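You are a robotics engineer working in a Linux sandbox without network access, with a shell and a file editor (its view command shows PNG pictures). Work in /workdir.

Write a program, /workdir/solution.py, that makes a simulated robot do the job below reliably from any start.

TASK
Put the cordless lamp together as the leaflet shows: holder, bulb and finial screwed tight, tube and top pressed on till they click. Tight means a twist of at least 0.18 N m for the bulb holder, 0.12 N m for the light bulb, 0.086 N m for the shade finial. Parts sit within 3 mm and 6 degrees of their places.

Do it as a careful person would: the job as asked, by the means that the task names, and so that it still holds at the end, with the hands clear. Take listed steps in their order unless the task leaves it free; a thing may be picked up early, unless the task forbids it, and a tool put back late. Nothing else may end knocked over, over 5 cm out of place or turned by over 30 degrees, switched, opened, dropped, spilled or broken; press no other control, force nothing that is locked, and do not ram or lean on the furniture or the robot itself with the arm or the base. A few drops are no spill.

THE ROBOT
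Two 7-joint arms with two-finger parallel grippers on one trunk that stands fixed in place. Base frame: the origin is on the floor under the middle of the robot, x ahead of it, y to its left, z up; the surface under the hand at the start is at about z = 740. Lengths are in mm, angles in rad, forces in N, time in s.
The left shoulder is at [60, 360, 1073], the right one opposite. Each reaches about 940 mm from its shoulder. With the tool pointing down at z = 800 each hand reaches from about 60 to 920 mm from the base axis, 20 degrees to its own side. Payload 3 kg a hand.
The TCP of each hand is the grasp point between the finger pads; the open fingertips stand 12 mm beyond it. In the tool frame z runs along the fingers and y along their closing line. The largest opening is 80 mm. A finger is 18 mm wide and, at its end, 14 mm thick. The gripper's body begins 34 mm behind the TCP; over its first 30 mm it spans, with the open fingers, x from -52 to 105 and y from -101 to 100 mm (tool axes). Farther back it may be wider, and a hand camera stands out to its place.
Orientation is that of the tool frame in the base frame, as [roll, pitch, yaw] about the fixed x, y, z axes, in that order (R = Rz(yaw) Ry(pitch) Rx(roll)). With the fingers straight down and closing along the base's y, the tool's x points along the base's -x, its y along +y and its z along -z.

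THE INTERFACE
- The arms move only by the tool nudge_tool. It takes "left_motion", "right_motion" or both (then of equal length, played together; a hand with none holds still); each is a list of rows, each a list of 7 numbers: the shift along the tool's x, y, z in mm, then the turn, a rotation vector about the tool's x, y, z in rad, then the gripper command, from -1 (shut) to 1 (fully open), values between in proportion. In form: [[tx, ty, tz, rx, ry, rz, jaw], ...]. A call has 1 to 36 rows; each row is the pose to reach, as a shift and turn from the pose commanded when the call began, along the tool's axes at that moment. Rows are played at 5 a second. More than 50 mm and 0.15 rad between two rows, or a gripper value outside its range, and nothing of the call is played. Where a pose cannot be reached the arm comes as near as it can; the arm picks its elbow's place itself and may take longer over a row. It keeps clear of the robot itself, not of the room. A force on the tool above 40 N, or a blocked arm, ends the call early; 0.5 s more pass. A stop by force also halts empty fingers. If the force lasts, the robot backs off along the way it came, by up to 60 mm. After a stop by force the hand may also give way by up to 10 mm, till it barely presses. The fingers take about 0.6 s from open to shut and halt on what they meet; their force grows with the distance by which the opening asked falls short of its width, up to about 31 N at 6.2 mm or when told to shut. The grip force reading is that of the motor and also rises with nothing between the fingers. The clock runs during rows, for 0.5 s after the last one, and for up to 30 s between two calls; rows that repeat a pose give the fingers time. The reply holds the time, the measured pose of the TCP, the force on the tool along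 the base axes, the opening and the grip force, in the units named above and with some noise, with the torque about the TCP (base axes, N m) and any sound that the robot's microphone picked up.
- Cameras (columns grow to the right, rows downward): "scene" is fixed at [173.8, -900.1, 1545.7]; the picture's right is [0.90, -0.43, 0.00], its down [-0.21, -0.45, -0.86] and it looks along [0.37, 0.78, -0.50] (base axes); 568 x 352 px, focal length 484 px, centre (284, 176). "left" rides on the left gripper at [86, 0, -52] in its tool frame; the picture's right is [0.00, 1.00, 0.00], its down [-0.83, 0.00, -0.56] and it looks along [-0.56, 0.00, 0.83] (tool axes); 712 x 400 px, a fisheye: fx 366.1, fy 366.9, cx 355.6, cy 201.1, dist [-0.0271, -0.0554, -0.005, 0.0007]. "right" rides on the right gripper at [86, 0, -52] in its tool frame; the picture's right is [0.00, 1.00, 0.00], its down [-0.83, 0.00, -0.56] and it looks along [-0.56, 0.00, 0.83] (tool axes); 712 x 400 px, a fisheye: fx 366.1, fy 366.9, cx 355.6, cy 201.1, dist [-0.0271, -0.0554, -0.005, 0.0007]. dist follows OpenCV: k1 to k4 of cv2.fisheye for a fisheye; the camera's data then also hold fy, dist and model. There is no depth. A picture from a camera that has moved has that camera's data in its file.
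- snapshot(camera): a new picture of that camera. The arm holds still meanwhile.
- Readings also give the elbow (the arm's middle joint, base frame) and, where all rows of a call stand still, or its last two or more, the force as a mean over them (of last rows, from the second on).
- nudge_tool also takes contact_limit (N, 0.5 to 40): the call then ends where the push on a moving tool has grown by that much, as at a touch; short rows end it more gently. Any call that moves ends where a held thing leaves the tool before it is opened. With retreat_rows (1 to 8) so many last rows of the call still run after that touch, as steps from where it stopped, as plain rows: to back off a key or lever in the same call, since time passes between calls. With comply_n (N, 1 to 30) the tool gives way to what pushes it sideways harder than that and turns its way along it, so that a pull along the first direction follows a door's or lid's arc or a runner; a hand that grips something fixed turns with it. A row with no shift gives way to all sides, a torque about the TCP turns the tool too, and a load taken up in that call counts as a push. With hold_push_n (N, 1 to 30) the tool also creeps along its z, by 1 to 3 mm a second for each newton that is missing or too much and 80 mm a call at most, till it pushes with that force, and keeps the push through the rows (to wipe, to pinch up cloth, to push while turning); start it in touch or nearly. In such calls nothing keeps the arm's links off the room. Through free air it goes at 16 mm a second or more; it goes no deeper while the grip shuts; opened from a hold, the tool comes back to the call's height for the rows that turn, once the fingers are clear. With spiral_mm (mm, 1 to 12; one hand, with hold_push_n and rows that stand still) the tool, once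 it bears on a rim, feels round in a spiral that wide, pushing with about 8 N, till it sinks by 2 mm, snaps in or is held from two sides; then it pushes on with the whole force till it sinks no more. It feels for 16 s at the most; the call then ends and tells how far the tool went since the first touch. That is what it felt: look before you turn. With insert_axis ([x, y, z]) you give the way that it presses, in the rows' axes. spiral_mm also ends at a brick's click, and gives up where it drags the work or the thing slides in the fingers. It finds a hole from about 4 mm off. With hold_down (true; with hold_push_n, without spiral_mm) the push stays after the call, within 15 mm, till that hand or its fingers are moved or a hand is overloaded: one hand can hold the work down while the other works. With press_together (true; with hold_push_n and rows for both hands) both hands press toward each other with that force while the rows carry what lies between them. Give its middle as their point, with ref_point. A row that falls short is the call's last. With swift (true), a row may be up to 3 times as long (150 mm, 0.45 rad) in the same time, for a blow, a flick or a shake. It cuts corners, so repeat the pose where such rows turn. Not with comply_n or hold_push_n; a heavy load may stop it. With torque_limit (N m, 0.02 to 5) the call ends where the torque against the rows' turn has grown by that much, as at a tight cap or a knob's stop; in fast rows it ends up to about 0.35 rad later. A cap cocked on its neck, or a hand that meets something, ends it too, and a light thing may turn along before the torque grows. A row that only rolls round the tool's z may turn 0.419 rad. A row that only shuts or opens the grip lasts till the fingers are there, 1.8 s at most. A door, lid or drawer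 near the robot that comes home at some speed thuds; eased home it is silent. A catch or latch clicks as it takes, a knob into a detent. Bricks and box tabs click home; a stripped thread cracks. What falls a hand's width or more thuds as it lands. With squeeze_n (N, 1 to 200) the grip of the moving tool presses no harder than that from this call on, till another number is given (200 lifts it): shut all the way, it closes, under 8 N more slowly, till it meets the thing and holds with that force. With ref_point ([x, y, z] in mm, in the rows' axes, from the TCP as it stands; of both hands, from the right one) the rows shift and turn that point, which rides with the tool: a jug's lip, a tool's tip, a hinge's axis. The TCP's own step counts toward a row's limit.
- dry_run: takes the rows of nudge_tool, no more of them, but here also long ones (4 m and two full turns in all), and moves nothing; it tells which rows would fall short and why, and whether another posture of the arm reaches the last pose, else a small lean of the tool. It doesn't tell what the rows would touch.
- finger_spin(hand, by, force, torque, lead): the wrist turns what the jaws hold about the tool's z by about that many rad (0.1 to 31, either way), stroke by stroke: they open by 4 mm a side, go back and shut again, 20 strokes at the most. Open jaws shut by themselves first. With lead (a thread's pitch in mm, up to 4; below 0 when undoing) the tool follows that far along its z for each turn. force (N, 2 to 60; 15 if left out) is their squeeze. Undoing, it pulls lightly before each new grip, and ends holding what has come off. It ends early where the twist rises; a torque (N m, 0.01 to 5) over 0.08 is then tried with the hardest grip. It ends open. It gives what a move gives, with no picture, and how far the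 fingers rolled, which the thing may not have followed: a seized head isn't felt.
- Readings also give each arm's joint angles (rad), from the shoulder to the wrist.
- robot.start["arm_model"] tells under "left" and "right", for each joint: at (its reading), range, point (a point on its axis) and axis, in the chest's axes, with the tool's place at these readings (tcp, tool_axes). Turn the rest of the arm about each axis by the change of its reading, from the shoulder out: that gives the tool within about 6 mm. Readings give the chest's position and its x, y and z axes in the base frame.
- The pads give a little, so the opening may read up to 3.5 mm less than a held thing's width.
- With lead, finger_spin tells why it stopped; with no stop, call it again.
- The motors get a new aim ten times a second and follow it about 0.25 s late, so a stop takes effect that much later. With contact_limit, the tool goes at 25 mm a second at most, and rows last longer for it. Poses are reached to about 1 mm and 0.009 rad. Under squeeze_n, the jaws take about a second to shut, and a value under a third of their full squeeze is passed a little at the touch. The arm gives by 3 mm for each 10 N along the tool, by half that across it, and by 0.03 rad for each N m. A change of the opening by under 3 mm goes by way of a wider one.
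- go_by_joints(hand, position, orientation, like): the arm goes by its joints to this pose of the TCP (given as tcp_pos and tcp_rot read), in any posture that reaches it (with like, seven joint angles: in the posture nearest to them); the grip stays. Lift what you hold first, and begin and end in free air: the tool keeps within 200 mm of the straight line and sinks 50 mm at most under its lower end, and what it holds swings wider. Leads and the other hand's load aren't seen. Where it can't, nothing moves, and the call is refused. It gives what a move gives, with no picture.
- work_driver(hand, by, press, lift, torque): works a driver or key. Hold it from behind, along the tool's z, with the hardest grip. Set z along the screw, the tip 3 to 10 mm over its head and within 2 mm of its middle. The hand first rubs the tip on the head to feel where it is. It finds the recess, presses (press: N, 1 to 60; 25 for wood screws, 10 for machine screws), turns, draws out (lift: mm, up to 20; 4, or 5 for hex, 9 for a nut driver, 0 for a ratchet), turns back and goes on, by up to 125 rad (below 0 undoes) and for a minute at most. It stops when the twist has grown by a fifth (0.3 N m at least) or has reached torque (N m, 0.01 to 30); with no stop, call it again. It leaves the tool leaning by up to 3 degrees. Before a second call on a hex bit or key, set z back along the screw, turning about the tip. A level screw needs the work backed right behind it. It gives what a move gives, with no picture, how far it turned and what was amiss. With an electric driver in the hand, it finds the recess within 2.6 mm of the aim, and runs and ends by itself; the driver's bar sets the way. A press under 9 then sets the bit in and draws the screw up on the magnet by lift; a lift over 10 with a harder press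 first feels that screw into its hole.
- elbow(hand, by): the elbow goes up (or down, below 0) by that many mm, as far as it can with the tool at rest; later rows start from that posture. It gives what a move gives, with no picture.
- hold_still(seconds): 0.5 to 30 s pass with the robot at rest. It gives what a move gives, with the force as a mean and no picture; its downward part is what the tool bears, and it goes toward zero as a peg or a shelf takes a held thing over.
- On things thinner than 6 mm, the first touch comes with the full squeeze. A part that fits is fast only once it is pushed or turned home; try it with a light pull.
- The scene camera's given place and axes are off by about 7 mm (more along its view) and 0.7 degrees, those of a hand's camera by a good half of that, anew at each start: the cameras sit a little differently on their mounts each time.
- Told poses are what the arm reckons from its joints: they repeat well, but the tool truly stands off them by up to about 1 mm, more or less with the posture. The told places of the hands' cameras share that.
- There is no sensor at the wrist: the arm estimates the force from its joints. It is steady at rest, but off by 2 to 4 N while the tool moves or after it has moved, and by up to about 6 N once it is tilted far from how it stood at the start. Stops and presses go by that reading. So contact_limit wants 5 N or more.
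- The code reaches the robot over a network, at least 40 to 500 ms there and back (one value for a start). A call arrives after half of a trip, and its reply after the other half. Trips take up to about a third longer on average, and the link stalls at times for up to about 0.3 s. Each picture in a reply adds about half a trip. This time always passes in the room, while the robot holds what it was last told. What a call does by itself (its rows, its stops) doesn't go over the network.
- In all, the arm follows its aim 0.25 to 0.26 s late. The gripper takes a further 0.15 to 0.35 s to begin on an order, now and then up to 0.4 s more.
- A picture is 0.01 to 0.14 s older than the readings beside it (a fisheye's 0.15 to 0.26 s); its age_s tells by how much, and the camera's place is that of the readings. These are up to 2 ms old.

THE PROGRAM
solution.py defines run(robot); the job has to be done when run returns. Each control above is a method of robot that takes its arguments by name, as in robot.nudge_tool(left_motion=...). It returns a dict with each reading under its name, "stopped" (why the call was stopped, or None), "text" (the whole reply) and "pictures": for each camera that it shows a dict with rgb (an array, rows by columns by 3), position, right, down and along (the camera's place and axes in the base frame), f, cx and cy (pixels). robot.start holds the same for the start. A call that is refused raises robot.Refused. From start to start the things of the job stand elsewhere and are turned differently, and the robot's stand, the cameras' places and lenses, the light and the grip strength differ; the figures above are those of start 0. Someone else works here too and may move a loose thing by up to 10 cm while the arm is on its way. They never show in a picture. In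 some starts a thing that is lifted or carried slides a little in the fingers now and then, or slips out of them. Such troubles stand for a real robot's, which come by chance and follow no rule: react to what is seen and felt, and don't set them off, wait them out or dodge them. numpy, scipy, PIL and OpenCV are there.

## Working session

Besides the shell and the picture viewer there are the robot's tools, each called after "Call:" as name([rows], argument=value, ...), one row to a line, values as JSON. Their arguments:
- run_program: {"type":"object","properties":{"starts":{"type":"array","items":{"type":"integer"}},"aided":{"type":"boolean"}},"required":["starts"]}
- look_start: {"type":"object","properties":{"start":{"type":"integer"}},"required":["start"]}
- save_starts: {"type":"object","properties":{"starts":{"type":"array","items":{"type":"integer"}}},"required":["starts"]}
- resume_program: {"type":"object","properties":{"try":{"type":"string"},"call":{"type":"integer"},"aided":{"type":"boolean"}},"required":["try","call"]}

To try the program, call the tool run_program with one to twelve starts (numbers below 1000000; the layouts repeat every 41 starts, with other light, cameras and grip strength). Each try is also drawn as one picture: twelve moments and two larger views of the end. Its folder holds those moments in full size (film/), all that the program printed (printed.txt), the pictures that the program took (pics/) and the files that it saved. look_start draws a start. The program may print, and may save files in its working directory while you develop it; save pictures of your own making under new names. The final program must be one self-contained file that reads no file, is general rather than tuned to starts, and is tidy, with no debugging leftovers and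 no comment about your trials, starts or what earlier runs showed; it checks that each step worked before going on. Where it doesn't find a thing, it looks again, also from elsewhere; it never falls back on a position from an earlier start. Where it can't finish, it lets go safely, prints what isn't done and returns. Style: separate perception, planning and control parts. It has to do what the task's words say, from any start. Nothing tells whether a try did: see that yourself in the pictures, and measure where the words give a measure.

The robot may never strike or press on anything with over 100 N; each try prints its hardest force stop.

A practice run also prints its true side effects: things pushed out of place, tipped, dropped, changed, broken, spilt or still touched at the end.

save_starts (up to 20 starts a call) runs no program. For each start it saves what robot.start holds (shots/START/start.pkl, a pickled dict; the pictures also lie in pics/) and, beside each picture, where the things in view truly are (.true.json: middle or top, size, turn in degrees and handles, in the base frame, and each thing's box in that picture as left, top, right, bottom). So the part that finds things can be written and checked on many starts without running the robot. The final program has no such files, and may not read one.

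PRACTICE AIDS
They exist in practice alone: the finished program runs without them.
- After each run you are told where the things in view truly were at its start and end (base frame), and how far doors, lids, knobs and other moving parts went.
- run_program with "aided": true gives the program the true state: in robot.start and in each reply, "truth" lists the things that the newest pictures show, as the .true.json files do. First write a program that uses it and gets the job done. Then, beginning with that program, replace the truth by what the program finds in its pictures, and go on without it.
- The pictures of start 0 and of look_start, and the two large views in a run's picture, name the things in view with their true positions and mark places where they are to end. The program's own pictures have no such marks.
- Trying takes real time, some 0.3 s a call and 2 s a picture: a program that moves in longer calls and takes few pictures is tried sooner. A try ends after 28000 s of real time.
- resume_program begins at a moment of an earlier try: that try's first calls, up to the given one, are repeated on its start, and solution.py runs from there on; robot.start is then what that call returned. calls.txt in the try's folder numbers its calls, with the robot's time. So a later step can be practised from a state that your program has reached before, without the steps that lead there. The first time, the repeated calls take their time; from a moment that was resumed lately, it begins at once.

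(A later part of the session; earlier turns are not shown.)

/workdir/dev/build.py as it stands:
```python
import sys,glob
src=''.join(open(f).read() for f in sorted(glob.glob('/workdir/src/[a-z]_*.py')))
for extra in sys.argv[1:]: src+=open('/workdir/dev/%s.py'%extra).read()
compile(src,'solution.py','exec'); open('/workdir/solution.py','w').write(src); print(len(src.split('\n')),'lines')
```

```bash
cd /workdir && cat src/e_control.py
```

```text
# ======================================================================================
# Control
# ======================================================================================

SLIDE = 22.0        # how much lower a part may hang after it has slid in the fingers


class Setback(Exception):
    """A step has not worked, and can be tried again."""


class Slipped(Setback):
    """The part has left the fingers."""


class Stuck(Exception):
    """The job cannot be finished."""


class Arm(Limb):
    """Moves one hand, and takes pictures with its camera."""
    GIVE = 0.6          # mm by which the arm yields to each newton that it presses with

    def __init__(self, robot, side):
        start = robot.start
        shoulder = np.array(start["chest position"]) + start["arm_model"][side]["point"][0] @ np.array(start["chest axes"])
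        super().__init__(side, shoulder)
        self.robot, self.jaw, self.hold, self.clicks = robot, 1.0, None, 0
        self.read(start)
        self.aim = self.point, self.axes
        self.lens = Lens(start["pictures"][side], self.point, self.axes)

    def read(self, reply):
        self.point = np.array(reply[f"{self.side}_tcp_pos"], float)
        self.axes = Rotation.from_euler("xyz", reply[f"{self.side}_tcp_rot"]).as_matrix()
        self.force = np.array(reply[f"{self.side}_force"], float)
        self.width = reply[f"{self.side}_gripper_width"]
        self.joints = reply[f"{self.side}_joint angles"]
        self.stopped = reply["stopped"]
        self.clicks += any(sound in str(reply.get("heard")) for sound in ("snap", "click"))

    def check_hold(self):
        if self.hold and self.width < self.hold.part.width / 2:
            part, self.hold = self.hold.part, None
            raise Slipped(f"the {part.name} has slipped out")

    @property
    def stance(self):
        """Where the hand was last told to be."""
        point, axes = self.aim
        wound = self.bearing(point) + self.winding * self.joints[6]
        yaw = wound + wrapped(np.arctan2(-axes[0, 1], axes[1, 1]) - wound)
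        return Stance(point, yaw, float(np.arctan2(axes[2, 0], -axes[2, 2])))

    def rows_to(self, stances):
        point, axes = self.aim
        return [[*map(float, (stance.point - point) @ axes), *map(float, Rotation.from_matrix(axes.T @ stance.axes).as_rotvec()), self.jaw]
                for stance in stances]

    def steps(self, stances, stride, turn):
        """The way through the stances, kept within reach and cut into steps of about that size."""
        *rough, end = divided([self.stance, *stances], stride, turn)
        return divided([self.stance, *map(self.drawn_in, rough), end], 1.08 * stride, 1.08 * turn)

    def can_follow(self, stances):
        """Asks the robot, without moving, whether the arm gets through these stances."""
        reply = self.robot.dry_run(**{f"{self.side}_motion": self.rows_to(self.steps(stances, 1000.0, 0.6))})
        return "every row is in reach" in reply["text"]

    def play(self, steps, **options):
        try:
            self.read(self.robot.nudge_tool(**{f"{self.side}_motion": self.rows_to(steps)}, **options))
        except self.robot.Refused as refusal:
            raise Setback(refusal) from refusal
        goal = steps[-1]
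        astray = np.linalg.norm(self.point - goal.point)
        share = 1.0 if self.stopped or astray > 4 or "hold_push_n" in options else 0.4
        self.aim = (goal.point + share * (self.point - goal.point),
                    goal.axes @ turned(share * Rotation.from_matrix(goal.axes.T @ self.axes).as_rotvec()))
        self.check_hold()
        return astray

    def go(self, *stances, stride=45.0):
        """Through free air."""
        while stances:
            steps = self.steps(stances, stride, 0.135)
            steps, stances = steps[:21], steps[21:]
            astray = self.play(steps if stances else steps + steps[-1:])
            if self.stopped or astray > 12:
                raise Setback(f"the {self.side} arm did not get through")

    def settle(self, stance):
        """Takes a stance that is near, as exactly as the arm can."""
        for _ in range(3):
            self.go(stance)
            if np.linalg.norm((self.point - stance.point)[:2]) < 0.45:
                return

    def lower(self, stance, stride, limit=6.0):
        """Down to a stance, or until the hand meets something; tells whether it got there."""
        for _ in range(5):
            before = self.point[2]
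            self.play(self.steps([stance], stride, 0.1)[:36], contact_limit=limit)
            if self.point[2] < stance.point[2] + 1.2:
                return True
            if self.point[2] > before - 1 or (self.stopped and self.force[2] > 0.7 * limit):
                break
        return False

    def swing_to(self, stance):
        """To a stance by the joints, so that the elbow ends on top; stays where it is if there is no such way."""
        with contextlib.suppress(self.robot.Refused):
            self.read(self.robot.go_by_joints(hand=self.side, position=stance.point.tolist(), like=self.posture(stance),
                                              orientation=Rotation.from_matrix(stance.axes).as_euler("xyz").tolist()))
            self.aim = self.point, self.axes
            self.check_hold()

    def push(self, newtons, **options):
        """Presses straight down with that force, and eases off again."""
        self.play([self.stance] * 6, hold_push_n=newtons, **options)
        if self.force[2] > 6:
            self.play([self.stance.raised(self.GIVE * self.force[2])])

    def fingers(self, opening):
        """Opens the fingers that wide, or shuts them for 0."""
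        self.jaw, self.hold = opening / 40 - 1.0, None
        self.play([self.stance])

    def spin(self, by, torque, lead):
        """Turns what lies between the fingers; gives how far, and whether the twist was reached."""
        self.hold = None
        reply = self.robot.finger_spin(hand=self.side, by=by, force=20, torque=torque, lead=lead)
        self.read(reply)
        self.aim, self.jaw = (self.point, self.axes), self.width / 40 - 1.0
        return abs(float(reply["fingers rolled"])), "rose to the torque" in (self.stopped or "")

    def look(self):
        return Picture(self.robot.snapshot(camera=self.side)["pictures"][self.side], self.lens, self.width)

    @property
    def underside(self):
        """The height over the table of the held part's underside."""
        return (self.point + self.axes @ self.hold.base)[2] - TABLE


# x, y, yaw and tilt of the hands, the angles in degrees; the second round is for what the first has missed
SURVEYS = (
    {"left": [(400, 300, 0, 5), (640, 130, 65, 0), (640, 330, -65, 0), (640, 280, 5, -10), (520, 150, 0, 0)],
     "right": [(400, -300, 0, 5), (640, -330, 65, 0), (640, -30, -65, 0), (640, -230, 0, -12), (520, -30, 0, 0)]},
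    {"left": [(380, 120, 0, 12), (520, 330, -40, 0), (740, 200, 75, 0), (740, 300, -80, 0), (540, 60, 50, 0)],
     "right": [(380, -120, 0, 12), (520, -380, 35, 0), (740, -300, 80, 0), (720, -120, -75, 0), (520, -100, -50, 0)]},
)


class Job:
    """Puts the lamp together, part by part, and checks each."""

    def __init__(self, robot):
        self.arms = [Arm(robot, side) for side in SIDES]
        self.planner = Planner(self.arms)
        self.scene = Scene()
        self.lamp_views = {}        # for each arm, the number of parts on the lamp and its last pictures of it
        self.landmarks = {}         # for each thing that has not been touched since, its name in the calibration
        self.fast = set()           # the parts that were felt to be tight or heard to click
        self.done = []              # the parts that were also seen in their places

    def assemble(self):
        self.with_retries(self.take_stock)
        self.with_retries(self.bring_foot_in_reach)
        for part in ORDER:
            self.with_retries(self.install, part)
            self.done.append(part)

    def with_retries(self, step, *arguments):
        trouble = None
        for _ in range(14):
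            try:
                if step(*arguments):
                    return
            except Setback as setback:
                trouble = setback
        raise Stuck(trouble or "no way to go on was found")

    # ---- moving about ----

    def make_way_for(self, arm):
        for other in self.arms:
            if other is not arm:
                self.park(other)

    def travel(self, arm, goal):
        self.make_way_for(arm)
        self.cross(arm, goal)

    def park(self, arm):
        if np.linalg.norm(arm.point - arm.home.point) > 10:
            self.cross(arm, arm.home)

    def cross(self, arm, goal):
        """Over everything to a stance, with the elbow kept from wandering sideways."""
        up, over, goal = self.planner.way(self.scene, arm, arm.stance, goal, arm.hold)
        far = np.linalg.norm(over.point - up.point) > 120
        if (far and arm.folded(over)) or abs(arm.joints[2]) > 0.3:
            up, over = (arm.drawn_in(stance.raised(30)) for stance in (up, over))
            arm.go(up)
            arm.swing_to(over if arm.folded(over) else up)
            arm.go(over, goal)
        else:
            arm.go(up, over, goal)

    def withdraw(self, arm):
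        """Straight up, clear of everything, with the fingers wide open."""
        here = arm.stance
        arm.go(here.raised(15), self.planner.way(self.scene, arm, here, here.raised(15))[1], stride=25.0)
        arm.fingers(80)

    # ---- looking ----

    def survey(self, stations):
        pictures = []
        for arm in self.arms:
            for x, y, yaw, tilt in stations[arm.side]:
                self.travel(arm, Stance(np.array([x, y, arm.home.point[2]]), *np.radians([yaw, tilt])))
                pictures.append(arm.look())
        return pictures

    def look_round(self, arm, xy, count):
        pictures = []
        for stance in self.planner.views_round(self.scene, arm, xy, count):
            self.travel(arm, stance)
            pictures.append(arm.look())
        return pictures

    def learn_from(self, part, pose, pictures):
        note_sightings(part, pose, pictures, self.landmarks.setdefault(part, object()), 6)

    def recalibrate(self):
        calibrate([arm.lens for arm in self.arms])

    def take_stock(self):
        """Finds the foot, the parts and the clutter, and calibrates the cameras on them."""
        pictures, found = [], {}
        for stations in SURVEYS:
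            pictures += self.survey(stations)
            calibrate_on_table(pictures, [arm.lens for arm in self.arms])
            found = {find.part: find.pose for find in find_standing((FOOT, *ORDER), pictures)}
            if len(found) > len(ORDER):
                break
        if FOOT not in found:
            raise Stuck("the lamp foot was not found")
        for part, pose in found.items():
            self.learn_from(part, pose, pictures)
        self.recalibrate()
        self.scene.clutter = clutter_posts(pictures, found.items())
        self.scene.lamp, self.scene.loose = found.pop(FOOT).base[:2], found
        self.scene.unseen = set(ORDER) - set(found)
        return True

    def nearest_arm(self, xy):
        return min(self.arms, key=lambda arm: np.linalg.norm(arm.shoulder[:2] - xy))

    def search(self, part, near=None):
        """Looks for a part that is not where it was: round that place first, then everywhere."""
        def find_round(place):
            return find_anyhow(part, self.look_round(self.nearest_arm(place), place, 3),
                               lambda xy: np.linalg.norm(xy - place) < 190 and self.scene.has_room(part, xy))

        self.scene.loose.pop(part, None)
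        self.landmarks.pop(part, None)
        find = None if near is None else find_round(near)
        if find and find.pose.lean > 0 and np.linalg.norm(find.xy - near) > 50:
            find = find_round(find.xy)
        for stations in SURVEYS:
            if not find:
                find = find_anyhow(part, self.survey(stations), lambda xy: self.scene.has_room(part, xy))
                find = find and find_round(find.xy)
        if find:
            self.scene.place(part, find.pose)

    def inspect_lamp(self, arm):
        """Looks at the lamp from several sides and measures its place; gives the pictures."""
        scene = self.scene
        for attempt in range(4):
            pictures = self.look_round(arm, scene.lamp, 2 if arm in self.lamp_views else 3)
            place = find_lamp(scene.count, pictures, scene.lamp)
            if place is not None:
                break
            self.forget_lamp()
            place = find_lamp(scene.count, self.survey(SURVEYS[attempt % 2]) if attempt else pictures)
            scene.lamp = scene.lamp if place is None else place
        else:
            raise Stuck("the lamp is not seen")
        if np.linalg.norm(place - scene.lamp) > 2.5:
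            self.forget_lamp()
        if scene.count == 0:
            self.learn_from(FOOT, standing(place), pictures)
            self.recalibrate()
        scene.lamp, self.lamp_views[arm] = place, (scene.count, pictures)
        return pictures

    def forget_lamp(self):
        self.landmarks.pop(FOOT, None)
        self.lamp_views.clear()

    def lamp_for(self, arm):
        """The lamp's place by this arm's pictures, with all that has been learnt of its camera since."""
        place = find_lamp(*self.lamp_views[arm], self.scene.lamp)
        return self.scene.lamp if place is None else place

    # ---- taking a part and setting it down ----

    def feasible(self, plans):
        """The first of the plans that its arm can follow."""
        for plan in plans[:30]:
            arm, hold = plan.limb, plan.hold
            if plan.spot is None:
                goal = hold.stance(self.scene.lamp, hold.part.lands, plan.yaw)
            else:
                goal = hold.on_table(plan.spot, plan.yaw, plan.tilt)
            self.make_way_for(arm)
            if arm.can_follow(self.planner.way(self.scene, arm, arm.stance, plan.grasp)
                              + self.planner.way(self.scene, arm, plan.grasp, goal, hold)):
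                return plan
        return None

    def sighted(self, arm, part, pose, span):
        """The pose of a part in a new picture; searches for the part if it is no longer there."""
        picture = arm.look()
        find = fitted([picture], part, shifted(pose), [span, span], Trace.support)
        if find.score < 0.23:
            self.withdraw(arm)
            self.search(part, pose.at(part.middle)[:2])
            raise Setback(f"the {part.name} was not where it had been")
        if pose.lean == 0:
            self.learn_from(part, find.pose, [picture])
            self.recalibrate()
            find = fitted([picture], part, shifted(find.pose), [3, 3])
        return find.pose

    def take(self, plan):
        """Grips a part; gives the depth in the hand at which it is then seen."""
        arm, part, scene = plan.limb, plan.hold.part, self.scene
        pose = scene.pose_of(part)
        hover = pose.at(part.middle)[2] + part.extent(part.middle, pose.lean) + 30
        self.travel(arm, arm.drawn_in(plan.grasp.at_height(hover + 70)))
        if part is not FOOT:
            pose = self.sighted(arm, part, pose, 12)
            arm.go(arm.drawn_in(grasp_of(part, pose, plan.grasp.yaw, plan.grasp.tilt)[0].at_height(hover)))
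            pose = scene.loose[part] = self.sighted(arm, part, pose, 5)
        stance, hold = grasp_of(part, pose, plan.grasp.yaw, plan.grasp.tilt)
        self.landmarks.pop(part, None)
        arm.jaw = hold.opening / 40 - 1.0
        arm.settle(stance.at_height(hover - 10))
        if arm.lower(stance, 6.0, limit=8.0):
            arm.fingers(0)
            if -5 < arm.width - part.width < (hold.opening - part.width - 3 if pose.lies else 5):
                hold.base = (pose.base - arm.point) @ arm.axes * [1, 0, 1]
                arm.hold = hold
                depth = depth_in_hand(arm.look(), part, hold.base, hold.axis)
                self.recalibrate()
                return depth
            arm.fingers(hold.opening)
        self.withdraw(arm)
        if part is not FOOT:
            self.search(part, pose.at(part.middle)[:2])
        raise Setback(f"the {part.name} could not be gripped")

    def set_down(self, arm, spot, yaw, tilt):
        """Lowers the held part onto the table and lets go."""
        hold, down = arm.hold, arm.hold.on_table(spot, yaw, tilt)
        self.travel(arm, down.raised(20 + SLIDE))
        if arm.lower(down.raised(10), 5.0, limit=8.0):
            arm.lower(down.raised(-2.5), 1.0, limit=5.0)
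        if arm.point[2] > down.point[2] + SLIDE:
            raise Setback(f"the {hold.part.name} did not get down to the table")
        arm.fingers(hold.opening)
        if hold.part is FOOT:
            self.scene.lamp = spot
            self.forget_lamp()
        else:
            self.scene.place(hold.part, standing(spot))
        self.withdraw(arm)
        if abs(tilt - hold.slant) > 0.1 or abs(tilt) > 0.8:
            self.search(hold.part, spot)
            self.scene.note_which_end(hold.part, down.axes @ hold.axis)

    def put_aside(self, arm):
        """Sets the held part down again, to take it anew."""
        hold, tried = arm.hold, []
        for _ in range(4):
            spot = self.planner.free_spot(self.scene, hold.part, arm, tried)
            tried.append(spot)
            for _, yaw, tilt in self.planner.setting_down(self.scene, arm, hold, spot)[:4]:
                if arm.can_follow(self.planner.way(self.scene, arm, arm.stance, hold.on_table(spot, yaw, tilt), hold)):
                    try:
                        return self.set_down(arm, spot, yaw, tilt)
                    except Setback:
                        if not arm.hold:
                            raise
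                        break
        raise Stuck(f"the {hold.part.name} cannot be set down")

    def carry_out(self, plan):
        """Takes a part, and sets it down or mounts it."""
        arm, part = plan.limb, plan.hold.part
        if plan.spot is None and self.lamp_views.get(arm, [None])[0] != self.scene.count:
            self.inspect_lamp(arm)
        self.scene.misses.append(plan.grasp)
        depth = self.take(plan)
        self.scene.misses.pop()
        with self.following_if_it_falls(arm, part):
            try:
                if plan.spot is None:
                    self.mount(arm, plan.yaw, depth)
                else:
                    self.set_down(arm, plan.spot, plan.yaw, plan.tilt)
            except Setback:
                if arm.hold:
                    self.put_aside(arm)
                raise

    @contextlib.contextmanager
    def following_if_it_falls(self, arm, part):
        """Searches for the part if it slips out meanwhile."""
        try:
            yield
        except Slipped:
            place = arm.point[:2]
            self.withdraw(arm)
            if part is not FOOT:
                self.search(part, place)
            raise

    def bring_foot_in_reach(self):
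        place = self.planner.foot_place(self.scene)
        if place is None:
            return True
        blocking = [part for part, pose in self.scene.loose.items()
                    if np.linalg.norm(pose.base[:2] - place) < FOOT.radius + part.radius + 12]
        if blocking:
            plan = self.feasible(self.planner.shifting_plans(self.scene, blocking[0]))
        else:
            self.inspect_lamp(self.nearest_arm(self.scene.lamp))
            plan = self.feasible(self.planner.shifting_plans(self.scene, FOOT, place))
        if plan:
            self.carry_out(plan)
        return not (plan and blocking)

    # ---- mounting ----

    def install(self, part):
        """One step toward having a part on the lamp; tells whether it sits there and is fast."""
        scene = self.scene
        if part in scene.loose:
            other = self.planner.in_the_way(scene, part)
            plan = other and self.feasible(self.planner.shifting_plans(scene, other))
            plan = plan or self.feasible(self.planner.plans(scene, part))
            if not plan:
                self.search(part, scene.loose[part].at(part.middle)[:2])
                raise Setback(f"no arm can take the {part.name}")
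            self.carry_out(plan)
            if plan.spot is not None:
                return False
            arm = plan.limb
        else:
            arm = min(self.arms, key=lambda arm: self.planner.mounting(scene, arm, upright_hold(part))[0])
        height = self.height_of(arm, part)
        if height is None:
            self.search(part)
            raise Setback(f"the {part.name} is not on the lamp")
        if height < part.seat + 3 and (part in self.fast or part.fixing == "loose"):
            return True
        self.seat_again(arm, part, height)
        raise Setback(f"the {part.name} does not sit fast in its place")

    def height_of(self, arm, part):
        """Looks at the lamp; gives the height of a part on it, or None if it is not there."""
        self.scene.count = ORDER.index(part) + 1
        height = height_on_lamp(part, self.scene.lamp, self.inspect_lamp(arm))
        if height is None:
            self.scene.count -= 1
            self.fast.discard(part)
        return height

    def mount(self, arm, yaw, depth):
        """Brings the held part over the lamp and puts it on."""
        hold, part, xy = arm.hold, arm.hold.part, self.lamp_for(arm)
        self.travel(arm, arm.drawn_in(hold.stance(xy, lamp_with(self.scene.count).height + SLIDE, yaw)))
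        picture = arm.look()
        if part.radius < FOOT.radius and not lamp_is_at(self.scene.count, picture, xy):
            self.forget_lamp()
            raise Setback("the lamp is not where it was")
        if part.fixing != "loose" and abs(depth_in_hand(picture, part, hold.base, hold.axis) - depth) > 1.8:
            raise Setback(f"the {part.name} has slid in the fingers")
        arm.clicks = 0
        self.insert(arm, xy, yaw)
        del self.scene.loose[part]
        self.scene.count += 1
        self.fasten(arm, part)

    def insert(self, arm, xy, yaw):
        """Lowers the held part until it is in its hole or over its pin."""
        hold, part = arm.hold, arm.hold.part
        entered = part.brink - min(8.0, 0.6 * (part.brink - part.lands))
        home = hold.stance(xy, part.lands - (0 if part.lands > part.seat and part.fixing == "loose" else 3), yaw)
        poised = hold.stance(xy, part.brink + 7, yaw)
        if arm.lower(poised, 5.0, limit=8.0):
            arm.settle(poised)
            arm.lower(home, 1.5)
        if entered < arm.underside < part.brink + 10:
            arm.push(8, spiral_mm=4, insert_axis=list(map(float, -UP @ arm.axes)))
            if part.lands + 3 < arm.underside < entered:
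                arm.lower(replace(home, point=np.r_[arm.point[:2], home.point[2]]), 1.5)
        if arm.underside > entered:
            self.forget_lamp()
            raise Setback(f"the {part.name} did not go on")

    def fasten(self, arm, part):
        """Screws or presses home the part between the fingers, and lets go."""
        arm.hold = None
        if self.screw(arm, part) if part.fixing == "screw" else part.fixing == "click" and self.press(arm):
            self.fast.add(part)
        arm.fingers(min(80.0, part.width + 24))
        self.withdraw(arm)

    def screw(self, arm, part):
        """Turns a part until it is tight; tells whether it became so."""
        left = 2 * np.pi * ((part.lands - part.seat) / part.pitch + 3)
        while left > 0:
            rolled, tight = arm.spin(min(left, 4 * np.pi), 1.25 * part.tight, part.pitch)
            if tight:
                arm.spin(1.0, 1.6 * part.tight, part.pitch)
                return True
            left -= max(rolled, 2.0)
        return False

    def press(self, arm):
        """Presses harder and harder until a click is heard; tells whether it was."""
        for newtons in (14, 22, 30):
            if not arm.clicks:
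                arm.push(newtons)
        return arm.clicks > 0

    def seat_again(self, arm, part, height):
        """Grips a part that is on the lamp but not home, and fastens it anew."""
        hold = upright_hold(part)
        stance = hold.stance(self.scene.lamp, max(height, part.lands if part.fixing == "loose" else 0.0),
                             self.planner.mounting(self.scene, arm, hold)[1])
        above = arm.drawn_in(stance.at_height(self.scene.skyline() + 20))
        self.travel(arm, above)
        arm.jaw, arm.clicks = hold.opening / 40 - 1.0, 0
        arm.settle(above)
        if not arm.lower(stance, 4.0):
            return self.withdraw(arm)
        arm.fingers(0)
        if part in self.fast and part.fixing == "screw":
            arm.spin(-2 * np.pi, 2 * part.tight, -part.pitch)
        elif part.fixing == "loose":
            arm.lower(stance.raised(part.lands - max(height, part.lands)), 1.5)
        self.fast.discard(part)
        return self.fasten(arm, part)

    def let_go(self):
        """Sets down whatever is still held, and takes both hands away."""
        for arm in self.arms:
            with contextlib.suppress(Setback, Stuck):
                if arm.hold:
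                    self.put_aside(arm)
                arm.fingers(80)
                self.park(arm)


def run(robot):
    job = Job(robot)
    try:
        job.assemble()
        print("The lamp is together.")
    except (Stuck, robot.Refused) as trouble:
        print(f"Not done: {', '.join(part.name for part in ORDER if part not in job.done)} ({trouble}).")
    job.let_go()
```

```bash
cd /workdir && cat src/b_percep.py
```

```text
# ======================================================================================
# Perception
# ======================================================================================

def told_place(data):
    return np.array(data["position"], float), np.array([data["right"], data["down"], data["along"]], float)


class Lens:
    """What is learnt about one hand's camera: its error on the mount, and the table's tint."""

    def __init__(self, data, tcp, tool_axes):
        position, axes = told_place(data)
        self.tcp, self.tool_axes = axes @ (tcp - position), axes @ tool_axes
        self.mount = np.zeros(6)        # shift and turn; like the tool's place, in the camera's axes
        self.tint = None
        self.sightings = []             # bearings of things that stand still
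        self.centred = []               # points seen midway between the fingers


class Picture:
    """A fisheye picture with its colour and edge measures."""

    def __init__(self, data, lens, opening):
        self.lens, self.data = lens, data
        self.told = position, axes = told_place(data)
        self.tcp, self.tool_axes = position + lens.tcp @ axes, axes.T @ lens.tool_axes
        self.colour = self._colour_against_table(data["rgb"])
        self.edges = self._edge_tensor()
        self.usable = self._usable(opening)

    def _colour_against_table(self, rgb):
        """Log brightness, redness and blueness, each nought on the table."""
        red, green, blue = cv2.split(np.log(cv2.GaussianBlur(rgb.astype(np.float32), (0, 0), 0.8) + 8))
        colour = np.dstack([green, red - green, blue - green])
        rows, columns = green.shape
        usual = np.median(colour[rows // 12:rows * 2 // 3:3, columns // 5:-columns // 5:3], axis=(0, 1))
        if self.lens.tint is None:
            self.lens.tint = usual[1:]
        return colour - np.array([usual[0], *self.lens.tint], np.float32)

    def _edge_tensor(self):
        weighted = self.colour * np.array([1.0, 3.0, 1.2], np.float32)
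        dx, dy = (cv2.Sobel(weighted, -1, *order, scale=0.125) for order in ((1, 0), (0, 1)))
        return np.dstack([(dx * dx - dy * dy).sum(axis=2), (2 * dx * dy).sum(axis=2)])

    def _usable(self, opening):
        """1 where neither the lens's rim nor a finger is seen."""
        mask = np.zeros(self.colour.shape[:2], np.uint8)
        cv2.circle(mask, (round(self.data["cx"]), round(self.data["cy"])), round(0.93 * self.data["f"]), 1, -1)
        mask[:2], mask[-2:] = 0, 0
        for side in (-1, 1):
            corners = [(x, side * (opening / 2 + y), z) for x in (-10, 10)
                       for y, z in ((2, 12), (16, 12), (4, -34), (42, -34))]
            outline = cv2.convexHull(self.pixels(self.tcp + np.array(corners) @ self.tool_axes.T).astype(np.int32))
            cv2.fillPoly(mask, [outline], 0)
            cv2.polylines(mask, [outline], True, 0, 5)
        return mask

    @property
    def eye(self):
        return mounted(self.told, self.lens.mount)[0]

    def in_camera(self, points):
        eye, axes = mounted(self.told, self.lens.mount)
        return (points - eye) @ axes.T

    def pixels(self, points):
        x, y, z = np.moveaxis(self.in_camera(points), -1, 0)
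        off_axis = np.hypot(x, y) + 1e-9
        angle = np.minimum(np.arctan2(off_axis, z), 1.3)
        scale = angle * np.polyval([*self.data["dist"][::-1], 1.0], angle * angle) / off_axis
        return np.stack([self.data["f"] * scale * x + self.data["cx"],
                         self.data["fy"] * scale * y + self.data["cy"]], axis=-1)

    def likeness(self, name, colour=None):
        """How far each pixel looks like a material, from 0 to 1."""
        bright, red, blue = np.moveaxis(self.colour if colour is None else colour, -1, 0)
        if name == "brass":
            return np.maximum(ramp(blue, -0.4, -0.65) * ramp(red, -0.1, 0.0), 0.7 * ramp(bright, 0.3, 0.45))
        if name == "teal":
            return ramp(red, -0.2, -0.4)
        if name == "blue":
            return ramp(blue, 0.22, 0.4) * ramp(red, 0.1, 0.0)
        if name == "black":
            return ramp(bright, -0.6, -0.95) * ramp(abs(blue), 0.4, 0.25) * ramp(red, -0.2, -0.1)
        if name == "white":
            return np.maximum(ramp(red, 0.02, 0.05), ramp(bright, 0.2, 0.3)) * ramp(blue, -0.3, -0.2)
        if name == "bright":
            return ramp(bright, 0.0, 0.8) * ramp(blue, -0.3, -0.2)
        if name == "dark":
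            return ramp(bright, 0.1, -0.7) * ramp(abs(blue), 0.5, 0.35) * ramp(red, -0.2, -0.1)
        if name == "paper":
            return ramp(bright + blue, -0.35, -0.1) * ramp(red, 0.03, 0.07)
        if name == "beige":
            return ramp(red, 0.02, 0.06) * ramp(blue, -0.06, -0.15) * ramp(blue, -0.7, -0.5)
        return ramp(red, 0.055, 0.035) * ramp(red, -0.2, -0.12) * ramp(abs(blue), 0.28, 0.2) * ramp(bright, -0.9, -0.7)


def mounted(told, mount):
    """A camera's place and axes, from the told ones and the error of its mount."""
    position, axes = told
    return position + mount[:3] @ axes, cv2.Rodrigues(mount[3:])[0] @ axes


def sample(image, pixels):
    """The image's values at an array of pixels that has two dimensions."""
    return cv2.remap(image, pixels.astype(np.float32), None, cv2.INTER_LINEAR)


# ---- outlines ------------------------------------------------------------------------

CIRCLE = np.array([(np.cos(a), np.sin(a), 0.0) for a in np.linspace(0, 2 * np.pi, 64, endpoint=False)])


def surface_points(profile):
    """Points on the circles of a profile, in the part's own axes."""
    return (profile[:, 0, None, None] * CIRCLE + profile[:, 1, None, None] * UP).reshape(-1, 3)


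def contour(part, pose, eye, spacing):
    """The lines of a part as seen from the eye, a point every `spacing` rad of view.

    Gives the points and their tangents, and for each whether it lies on the outer outline.
    """
    axes = frame_about(pose.axis)
    view = frame_about(unit(pose.at(part.height / 2) - eye))
    eye_height = (eye - pose.base) @ pose.axis

    def flat(points):
        seen = (points - eye) @ view.T
        return (seen[:, :2] / np.maximum(seen[:, 2:], 1.0)).astype(np.float32)

    def loop_round(local):
        points = pose.base + local @ axes
        corners = points[cv2.convexHull(flat(points), returnPoints=False)[:, 0]]
        corners = np.vstack([corners, corners[:1]])
        run = np.r_[0, np.cumsum(np.linalg.norm(np.diff(unit(corners - eye), axis=0), axis=1))]
        stations = np.linspace(0, run[-1], max(8, int(run[-1] / spacing)), endpoint=False)
        ahead, behind = (np.column_stack([np.interp(stations + step, run, c, period=run[-1]) for c in corners.T])
                         for step in (spacing / 4, -spacing / 4))
        return (ahead + behind) / 2, unit(ahead - behind), flat(corners)

    def within(points, border):
        sides, to_points = np.diff(border, axis=0), flat(points)[:, None] - border[:-1]
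        return (sides[:, 0] * to_points[..., 1] - sides[:, 1] * to_points[..., 0] >= 0).all(axis=1)

    loops = [loop_round(surface_points(solid)) for solid in part.solids]
    lines = []
    for i, (points, tangents, _) in enumerate(loops):
        shown, outer = np.ones(len(points), bool), np.ones(len(points), bool)
        for j, (_, _, border) in enumerate(loops):
            if j != i:
                overlaps = within(points, border)
                outer &= ~overlaps
                if (j > i) == (eye_height > part.solids[max(i, j)][0, 1]):
                    shown &= ~overlaps
        lines.append((points[shown], tangents[shown], outer[shown]))
    for radius, height, face in part.rims:
        if face * (eye_height - height) > 0.35 * np.linalg.norm(eye - pose.base):
            points, tangents, _ = loop_round(surface_points(np.array([[radius, height]], float)))
            lines.append((points, tangents, np.zeros(len(points), bool)))
    return (np.concatenate(column) for column in zip(*lines))


class Trace:
    """A part's contour laid over a picture, with the picture's edges across it."""
    STEP = 0.5

    def __init__(self, picture, part, pose):
        self.picture, self.part, self.pose = picture, part, pose
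        size = (part.radius + part.height / 2) / np.linalg.norm(pose.at(part.height / 2) - picture.eye)
        points, tangents, outer = contour(part, pose, picture.eye, np.clip(size / 12, 0.006, 0.014))
        pixels = picture.pixels(points)
        tangents = unit(picture.pixels(points + 0.2 * tangents) - pixels)
        seen = sample(picture.usable, pixels[None])[0] > 0
        self.share = seen.mean()
        self.points, self.pixels, self.outer = points[seen], pixels[seen], outer[seen]
        self.normals = tangents[seen, ::-1] * [1, -1]

    def shift_by(self, pose):
        """How far each point moves across the contour when the part takes another pose."""
        swing = turned(np.cross(self.pose.axis, pose.axis))
        moved = pose.base + (self.points - self.pose.base) @ swing.T
        return ((self.picture.pixels(moved) - self.pixels) * self.normals).sum(axis=1)

    def edges_within(self, reach):
        """Offsets across the contour, and for each point and offset the strength of an edge that peaks there."""
        steps = int(reach / self.STEP) + 2
        offsets = np.arange(-steps, steps + 1) * self.STEP
        across = self.pixels[:, None] + offsets[:, None] * self.normals[:, None]
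        along = self.normals[:, None, ::-1] * [1, -1]
        tensor = sum(sample(self.picture.edges, across + k * along) for k in (-1, 0, 1)) / 3
        nx, ny = self.normals.T[..., None]
        energy = tensor[..., 0] * (nx * nx - ny * ny) + tensor[..., 1] * 2 * nx * ny
        strength = ndimage.gaussian_filter1d(np.sqrt(np.maximum(energy, 0)), 1.0, axis=1)
        peaks = strength >= ndimage.maximum_filter1d(strength, 5, axis=1)
        peaks[:, [0, -1]] = False
        alike = self.picture.likeness(self.part.colour, sample(self.picture.colour, across))
        leaves_part = ramp(ndimage.convolve1d(alike, [-1, 0, 0, 0, 0, 0, 0, 0, 1], axis=1, mode="nearest"), 0.0, 0.5)
        fitting = np.where(self.outer[:, None], 0.55 + 0.45 * leaves_part, 0.7)
        return offsets, peaks * fitting * strength ** 2 / (strength ** 2 + 0.03 ** 2)

    def nearest_edges(self, reach=2.5):
        offsets, strength = self.edges_within(reach)
        best = (strength * np.exp(-0.5 * (offsets / (0.6 * reach)) ** 2)).argmax(axis=1)
        return offsets[best], strength[np.arange(len(best)), best]

    def support(self):
        """How well the picture bears out the contour, from 0 to 1."""
        offset, strength = self.nearest_edges()
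        return float(np.mean(strength * np.exp(-0.5 * (offset / 1.2) ** 2)))

    def shows_hole(self):
        """How much the brightness changes across the lines inside the outline, from 0 to 1."""
        pixels, normals = self.pixels[~self.outer], self.normals[~self.outer]
        if len(pixels) < 6:
            return 0.0
        inside, outside = sample(self.picture.colour, np.array([pixels - 1.5 * normals, pixels + 1.5 * normals]))
        return float(min(1.0, abs(np.mean(outside[:, 0] - inside[:, 0]))))

    def stands_out(self):
        """How far the part's colour lies just inside the outline, and not just outside it."""
        pixels, normals = self.pixels[self.outer], self.normals[self.outer]
        if not len(pixels):
            return 0.0
        depth = max(3.0, 0.15 * np.linalg.norm(pixels - pixels.mean(axis=0), axis=1).min())
        colours = sample(self.picture.colour, np.array([pixels - depth * normals, pixels + depth * normals]))
        inside, outside = self.picture.likeness(self.part.colour, colours)
        return float(inside.mean() * (1 - 0.7 * outside.mean()))


def fit(pictures, part, pose_of, spans):
    """Lays a part's contour on the pictures' edges.

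    pose_of turns a few numbers into a pose; each is searched within its span about nought.
    Gives the best numbers and the traces there, or None if too little of the part is in view.
    """
    spans = np.array(spans, float)
    values = np.zeros(len(spans))
    for attempt in range(5):
        traces = [Trace(picture, part, pose_of(values)) for picture in pictures]
        traces = [trace for trace in traces if trace.share > 0.2]
        if not traces:
            return None
        if attempt == 4:
            return values, traces
        slopes = np.vstack([np.column_stack([100 * trace.shift_by(pose_of(values + step)) for step in np.diag(spans) / 100])
                            for trace in traces])
        if attempt < 2:
            values = values + spans * _best_on_grid(traces, slopes, 0.3 ** attempt)
        else:
            offset, strength = np.hstack([trace.nearest_edges() for trace in traces])
            weight = strength / (1 + (offset / 1.2) ** 2)
            normal = slopes.T @ (weight[:, None] * slopes) + 4 * np.eye(len(spans))
            values = values + spans * np.linalg.solve(normal, slopes.T @ (weight * offset) - 4 * values / spans)


def _best_on_grid(traces, slopes, share):
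    """The step, as a share of the spans, that brings most contour points onto edges."""
    swings = share * np.percentile(abs(slopes), 90, axis=0)
    counts = np.clip(np.ceil(swings), 1, 30 if len(swings) < 3 else 9).astype(int)
    grid = np.array(list(itertools.product(*(np.linspace(-share, share, 2 * n + 1) for n in counts))))
    found = [trace.edges_within(swings.sum() + 3) for trace in traces]
    offsets, strength = found[0][0], np.vstack([edges for _, edges in found])
    blur = max(1.0, 0.7 * (swings / counts).max()) / Trace.STEP
    taper = np.arange(-int(2 * blur), int(2 * blur) + 1)
    nearness = ndimage.grey_dilation(strength, structure=np.exp(-0.5 * (taper / blur) ** 2)[None] - 1)
    index = np.clip(np.rint((grid @ slopes.T - offsets[0]) / Trace.STEP).astype(int), 0, len(offsets) - 1)
    score = nearness[np.arange(len(slopes)), index].mean(axis=1)
    return grid[np.argmax(score - 0.02 * (grid ** 2).sum(axis=1) / share ** 2)]
```

```bash
cd /workdir && cat src/c_find.py
```

```text
# ---- finding parts on the table ------------------------------------------------------

SURE = 0.33         # the least score at which a part counts as seen
CELL = 4.0
CORNER = np.array([200.0, -760.0])
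GRID = np.stack(np.meshgrid(CORNER[0] + CELL * np.arange(230), CORNER[1] + CELL * np.arange(410), indexing="ij"), -1)


def grid_at(height):
    return np.dstack([GRID, np.full(GRID.shape[:2], TABLE + height)])


def colour_map(pictures, colour, height):
    """For each cell of the grid, the share of the pictures that show that colour at that height."""
    votes, views = 0.0, 0.3
    for picture in pictures:
        pixels = picture.pixels(grid_at(height))
        seen = sample(picture.usable, pixels)
        votes, views = votes + seen * picture.likeness(colour, sample(picture.colour, pixels)), views + seen
    return votes / views


def likely_places(pictures, colour, height, radius, possible=None):
    """The places where most pictures show a patch of that colour and size at that height."""
    shares = colour_map(pictures, colour, height)
    response = ndimage.gaussian_filter(shares, 0.7 * radius / CELL) - ndimage.gaussian_filter(shares, 1.4 * radius / CELL)
    peaks = (response == ndimage.maximum_filter(response, 5)) & (response > 0.03)
    return [xy for xy in GRID[peaks][np.argsort(-response[peaks])] if not possible or possible(xy)][:6]


def quality(trace):
    return trace.support() * (0.5 + 0.5 * trace.stands_out())


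def best_views(part, pose, pictures, count=4):
    """The nearest pictures that have most of the part in their frame."""
    points = pose.base + surface_points(part.profile)[::7] @ frame_about(pose.axis)
    framing = [picture for picture in pictures if sample(picture.usable, picture.pixels(points)[None]).mean() > 0.6]
    return sorted(framing, key=lambda picture: np.linalg.norm(picture.eye - pose.base))[:count]


def shifted(pose):
    return lambda step: Pose(pose.base + [step[0], step[1], 0.0], pose.axis)


@dataclass
class Find:
    """A part at a pose, and how well the pictures bear that out."""
    part: Part
    pose: Pose
    score: float = 0.0
    views: int = 0

    @property
    def xy(self):
        return self.pose.at(self.part.middle)[:2]


def fitted(pictures, part, pose_of, spans, measure=quality):
    """The best fit over the nearest views; the worst of three or more is let off, as things hide each other."""
    first = pose_of(np.zeros(len(spans)))
    result = fit(best_views(part, first, pictures), part, pose_of, spans)
    if result is None:
        return Find(part, first)
    scores = sorted(map(measure, result[1]))
    score = float(np.mean(scores[len(scores) > 2:])) * (0.85 if len(scores) == 1 else 1.0)
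    return Find(part, pose_of(result[0]), score, len(scores))


def roughly_placed(part, pictures):
    """Where a part stands, as far as cameras that are not yet calibrated agree on it."""
    finds = []
    for xy in likely_places(pictures, *part.mark):
        views = [fitted([picture], part, shifted(standing(xy)), [14, 14]) for picture in best_views(part, standing(xy), pictures)]
        views = sorted(views, key=lambda find: -find.score)[:3]
        if len(views) > 1:
            middle = np.median([find.xy for find in views], axis=0)
            agreeing = [find.score * ramp(np.linalg.norm(find.xy - middle), 16.0, 8.0) for find in views]
            finds.append(Find(part, standing(middle), float(np.mean(agreeing))))
    return max(finds, key=lambda find: find.score, default=None)


def find_standing(parts, pictures):
    """Shares out the things that stand on the table among the parts, so that the whole fits best."""
    finds = [fitted(pictures, part, shifted(standing(xy)), [11, 11])
             for part in parts for xy in likely_places(pictures, *part.mark)]
    finds = sorted((find for find in finds if find.score > SURE), key=lambda find: -find.score)
    places, best = [], {}
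    for find in finds:
        near = [i for i, other in enumerate(places) if overlap(find, other.part, other.xy)] or [len(places)]
        if near[0] == len(places):
            places.append(find)
        best.setdefault((near[0], parts.index(find.part)), find)
    scores = np.zeros((len(places), len(parts)))
    for pair, find in best.items():
        scores[pair] = find.score
    return [best[pair] for pair in zip(*optimize.linear_sum_assignment(scores, maximize=True)) if pair in best]


def overlap(find, part, xy):
    return np.linalg.norm(find.xy - xy) < 0.6 * (find.part.radius + part.radius)


def find_anyhow(part, pictures, possible):
    """Looks for one part, standing or fallen, at the places for which possible(xy) holds."""
    def trial(xy, heading, lean, spans):
        def pose_of(step):
            step = np.r_[step, 0.0, 0.0]
            return resting(part, xy + step[:2], heading + step[2], lean + step[3])

        return fitted(pictures, part, pose_of, spans, lambda trace: quality(trace) + 0.3 * trace.shows_hole())

    finds = [trial(xy, 0.0, 0.0, [11, 11]) for xy in likely_places(pictures, *part.mark, possible)[:4]]
    for lean in np.radians(part.leans):
        size, height = max(part.radius, part.height / 3), part.rest_height(lean)
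        places = likely_places(pictures, part.colour, height, size, possible)[:2]
        if part.colour == "white":
            places += likely_places(pictures, "bright", height, size, possible)[:2]
        if lean > 3:
            finds += [trial(xy, 0.0, lean, [11, 11]) for xy in places]
            continue
        guesses = list(itertools.product(places, np.arange(12) * np.pi / 6))
        for spans in ([9, 9, 0.3], [9, 9, 0.3], [2, 2, 0.1, 0.15]):
            best = sorted((trial(*guess, lean, spans) for guess in guesses), key=lambda find: -find.score)[:3]
            guesses = [(find.xy, find.pose.heading + about) for find in best for about in (0, np.pi)]
        finds += best
    finds = [find for find in finds if find.score > SURE and find.views > 1 and possible(find.xy)]
    return max(finds, key=lambda find: find.score + 0.02 * (find.pose.lean == 0), default=None)


# ---- the lamp, and a part in the hand ------------------------------------------------

def find_lamp(count, pictures, near=None):
    """Where the lamp with so many parts stands; searched near a place, or else everywhere."""
    lamp, best, place = lamp_with(count), 0.3, None
    for xy in likely_places(pictures, *lamp.mark)[:3] if near is None else [near]:
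        result = fit(best_views(lamp, standing(xy), pictures), lamp, shifted(standing(xy)), [10, 10])
        support = np.mean([trace.support() for trace in result[1]]) if result else 0.0
        if support > best:
            best, place = support, xy + result[0]
    return place


def lamp_is_at(count, picture, xy):
    """Whether a picture in which a held part hides some of the lamp still shows it at that place."""
    return fitted([picture], lamp_with(count), shifted(standing(xy)), [5, 5], Trace.support).score > 0.2


def height_on_lamp(part, lamp_xy, pictures):
    """The height of a part's underside on the lamp, or None if it is not seen there."""
    def lifted(height):
        return lambda step: standing(lamp_xy + step[:2], height + step[2])

    finds = [fitted(pictures, part, lifted(height), [1.5, 1.5, 7], Trace.support) for height in (part.seat, part.seat + 9)]
    best = max(finds, key=lambda find: find.score)
    return best.pose.base[2] - TABLE if best.score > 0.26 else None


def depth_in_hand(picture, part, base, axis):
    """How much farther along the fingers a held part seems to be than at base (in the tool's axes).

    As the part is midway between the fingers, its bearing is kept for the calibration of the camera.
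    """
    def slid(step):
        return Pose(picture.tcp + picture.tool_axes @ (base + [0.0, *step]), picture.tool_axes @ axis)

    result = fit([picture], part, slid, [2.5, 8])
    if result is None:
        return 0.0
    trace = result[1][0]
    if trace.support() > 0.45:
        height = np.mean((trace.points - trace.pose.base) @ trace.pose.axis)
        picture.lens.centred.append(trace.picture.in_camera(trace.pose.at(height)))
    return result[0][1]


# ---- everything else in the room -----------------------------------------------------

def clutter_posts(pictures, known):
    """Upright posts (x, y, radius, top) round whatever is neither table nor a known part with its pose."""
    levels = np.array([0, 12, 25, 45, 70, 100, 150])
    clear, blocked = np.zeros((len(levels), *GRID.shape[:2]), bool), np.zeros(GRID.shape[:2], bool)
    for picture in pictures:
        telling = picture.usable.copy()
        for part, pose in known:
            for solid in part.solids:
                points = pose.base + surface_points(solid + [6, 0]) @ frame_about(pose.axis)
                cv2.fillPoly(telling, [cv2.convexHull(picture.pixels(points).astype(np.int32))], 0)
        table = cv2.medianBlur((picture.likeness("table") > 0.4).astype(np.uint8), 5) * telling
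        blocked |= sample(telling - table, picture.pixels(grid_at(0))) > 0
        clear |= [sample(table, picture.pixels(grid_at(level))) > 0 for level in levels]
    taken = ndimage.binary_opening(blocked & ~clear[0], iterations=2)
    taken[:np.argmax(clear[0].mean(axis=1) > 0.4) + 20] = False        # the floor before the table's edge
    taken &= GRID[..., 0] > 410                                        # the robot's own shadow
    tops = np.where(clear.any(axis=0), levels[clear.argmax(axis=0)], 200) * taken
    tops = ndimage.maximum_filter(ndimage.median_filter(tops, 5), 3)
    tops[ndimage.grey_opening(tops, 25) == 200] = 600                  # walls
    paper = taken & (ndimage.gaussian_filter(colour_map(pictures, "paper", 0), 6) > 0.2)
    paper |= ndimage.binary_closing(paper, np.ones((35, 5)))
    taken |= paper
    tops = np.where(paper, 10 + 1.5 * CELL * np.cumsum(paper, axis=0), tops)      # a leaflet leans back
    border = taken & ~ndimage.binary_erosion(taken, iterations=2, border_value=1)
    sparse = [(np.indices(taken.shape) % step == 0).all(axis=0) for step in (2, 4)]
    chosen = (border & sparse[0]) | (taken & sparse[1] & (tops < 600))
    return np.column_stack([GRID[chosen], np.full(chosen.sum(), CELL), TABLE + tops[chosen]])


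# ---- calibration ---------------------------------------------------------------------

def note_sightings(part, pose, pictures, landmark, span):
    """Keeps the bearings of a standing part for the calibration of the cameras."""
    for picture in best_views(part, pose, pictures, len(pictures)):
        result = fit([picture], part, shifted(pose), [span, span])
        if result and result[1][0].share > 0.7 and quality(result[1][0]) > 0.42:
            trace = result[1][0]
            height = trace.points[:, 2].mean() - TABLE
            bearing = unit(picture.in_camera(np.r_[trace.pose.base[:2], TABLE + height]))
            picture.lens.sightings.append((landmark, trace.pose.base[:2], height, picture.told, bearing))


def calibrate(lenses):
    """Finds the cameras' errors on their mounts from things that were seen from several places."""
    starts = {landmark: xy for lens in lenses for landmark, xy, *_ in lens.sightings}
    number = {landmark: i for i, landmark in enumerate(starts)}
    spread = np.array([3.5, 3.5, 3.5, 0.005, 0.005, 0.005])
    tables = []
    for lens in lenses:
        rows = [(number[landmark], height, *told, bearing) for landmark, _, height, told, bearing in lens.sightings]
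        tables.append([np.array(column) for column in zip(*rows)])

    def misfit(values):
        mounts, places = values[:6 * len(lenses)].reshape(-1, 6), values[6 * len(lenses):].reshape(-1, 2)
        errors = [mounts.ravel()]
        for lens, mount, table in zip(lenses, mounts * spread, tables):
            centred = np.reshape(lens.centred, (-1, 3)) @ turned(mount[3:]) + mount[:3]
            errors.append((centred - lens.tcp) @ lens.tool_axes[:, 1] / 0.25)
            if table:
                index, height, position, axes, bearing = table
                seen = np.einsum("nij,nj->ni", axes, np.column_stack([places[index], TABLE + height]) - position)
                seen = (seen - mount[:3]) @ turned(mount[3:]).T
                distance = np.linalg.norm(seen, axis=1, keepdims=True)
                errors.append(((seen - distance * bearing) / np.hypot(0.5, 0.0015 * distance)).ravel())
        return np.concatenate(errors)

    first = np.concatenate([lens.mount / spread for lens in lenses] + list(starts.values()))
    values = optimize.least_squares(misfit, first, loss="soft_l1", f_scale=1.5).x
    for lens, mount in zip(lenses, values[:6 * len(lenses)].reshape(-1, 6)):
        lens.mount = mount * spread
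    return dict(zip(starts, values[6 * len(lenses):].reshape(-1, 2)))


def calibrate_on_table(pictures, lenses):
    """A first calibration, on the parts that are not easily taken for each other."""
    for part in (FOOT, VASE, RING, BEAD, HOLDER, BULB, TUBE, FINIAL):
        find = roughly_placed(part, pictures)
        if find and find.score > SURE:
            note_sightings(part, find.pose, pictures, part, 12)
    calibrate(lenses)
    for lens in lenses:
        lens.sightings.clear()
```

```bash
cd /workdir && python3 dev/build.py hooks && (timeout 560 python3 dev/sim.py 0 20 2>&1 | tail -40); cat dev/brief.py
```

```text
1805 lines
Traceback (most recent call last):
  File "/workdir/dev/sim.py", line 1, in <module>
    from t21 import *
  File "/workdir/dev/t21.py", line 13, in <module>
    S=pickle.load(open('scenes015.pkl','rb'))
                  ~~~~^^^^^^^^^^^^^^^^^^^^^^
FileNotFoundError: [Errno 2] No such file or directory: 'scenes015.pkl'
"""one line per step of the runs matching a prefix"""
import sys,glob,re
for d in sorted(glob.glob('/workdir/runs/%s*'%sys.argv[1]),key=lambda d:(d[:17],int(d.split('start')[1]))):
    print('==',d.split('/')[-1])
    try: lines=open(d+'/out.txt').read().split('\n')
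    except OSError: continue
    cur=''; emax=jmax=sw=0
    for l in lines:
        m=re.match(r' *([\d.]+) #(\d+) +(.*)',l)
        if not m:
            if l: print('   ',l[:200])
            continue
        t,n,x=m.groups()
        if x.startswith('> carry_out'):
            g=re.match(r'> carry_out plan\((\w+) (\w+) (\w)\w+ c([\d.]+) <.*y(-?\d+) t(-?\d+)> -> (None|\[.*\])',x)
            cur+=' %s(%s c%s%s%s)'%(g[2],g[3],g[4],' t'+g[6] if g[6] not in('0','-0') else '','' if g[7]=='None' else ' shift')
        elif x.startswith('! install') or x.startswith('! bring') or 'REFUSED' in x or 'Traceback' in x: print('  ',cur); cur=''; print('   !! #%s %s'%(n,x[:150]))
        elif 'spiral_mm' in x: cur+=' [spiral#%s]'%n
        elif x.startswith('> search'): cur+=' [search#%s]'%n
        elif x.startswith('> seat_again'): cur+=' [again#%s]'%n
        elif 'passed its limit' in x: cur+=' [FORCE#%s]'%n
        elif 'out of reach' in x: cur+=' [reach#%s]'%n
        elif 'leant' in x: cur+=' [LEANT#%s]'%n
        elif 'pop' in x: cur+=' [POP#%s]'%n
        g=re.search(r'^\. l .* j(\S+),(\S+),(\S+) e(-?\d+)',x)
        if g: emax=max(emax,int(g[4])); jmax=max(jmax,abs(float(g[3])))
        sw+='go_by_joints' in x
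    print('  ',cur,'| end',t,'s','elbow y',emax,'j3',jmax,'swings',sw)
```

```bash
cd /workdir/dev && (timeout 560 python3 sim.py 0 20 2>&1 | tail -60)
```

```text
0 [778. 150.] worst 5 shifts 3 15s [vase] tube l c3.0 y-5 t0 ->[480. 160.] y-25 t0 | top r c4.6 y115 t0 ->[ 480. -160.] y25 t0 | shade r c5.1 y11 t-16 ->[ 480. -200.] y-39 t-16
1 [778. -50.] worst 3 shifts 1 11s holder l c3.0 y-8 t0 ->[560. 100.] y-27 t0
2 [728. 100.] worst 13 shifts 3 19s [vase] tube r c3.1 y56 t0 ->[ 500. -160.] y24 t0 | [dish] top r c12.9 y175 t29 ->[460. -20.] y40 t29 gap7(lamp,7) | finial r c7.6 y-7 t-23 ->[480.  20.] y-47 t-23 gap8(clutter,7)
3 [678.   0.] worst 2 shifts 0 13s 
4 [678. -50.] worst 5 shifts 1 16s top r c5.5 y-42 t16 ->[ 480. -300.] y8 t16
5 [728. 100.] worst 4 shifts 2 16s [top] shade r c3.0 y15 t0 ->[ 480. -220.] y18 t0 | top r c4.2 y-35 t0 ->[480.  80.] y76 t0
6 [678.  50.] worst 3 shifts 0 13s 
7 [678.   0.] worst 8 shifts 1 15s [dish] finial r c7.7 y109 t16 ->[ 520. -360.] y29 t16 gap7(shade,41)
8 [678. 150.] worst 2 shifts 0 13s 
9 [728. -50.] worst 7 shifts 1 13s [dish] tube r c7.3 y54 t-23 ->[500.  60.] y-16 t-23
10 [678.  50.] worst 6 shifts 1 17s [shade] finial r c5.6 y20 t8 ->[ 500. -200.] y19 t8 gap9(shade,33)
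11 [728. 150.] worst 13 shifts 1 14s [disc] finial l c12.7 y-155 t29 ->[460.  20.] y-70 t29 gap5(lamp,62)
12 [728. 100.] worst 8 shifts 4 17s [bulb] tube l c3.1 y-36 t0 ->[740. 360.] y0 t0 | bulb l c4.5 y-11 t-8 ->[580. 320.] y-34 t-8 | shade r c8.0 y7 t-29 ->[ 480. -180.] y-66 t-29 | finial r c5.4 y100 t-8 ->[ 520. -140.] y-34 t-8
13 [678. -50.] worst 1 shifts 0 12s 
14 [678. 150.] worst 1 shifts 0 11s 
15 [678.  50.] worst 1 shifts 0 12s 
16 [678.   0.] worst 3 shifts 0 11s 
17 [728. 100.] worst 2 shifts 0 11s 
18 [678.  50.] worst 3 shifts 1 17s [holder] tube l c3.0 y-35 t0 ->[600. 300.] y-6 t0
19 [728. -50.] worst 7 shifts 1 13s [disc] finial l c7.5 y-24 t-23 ->[440.   0.] y46 t-23
```

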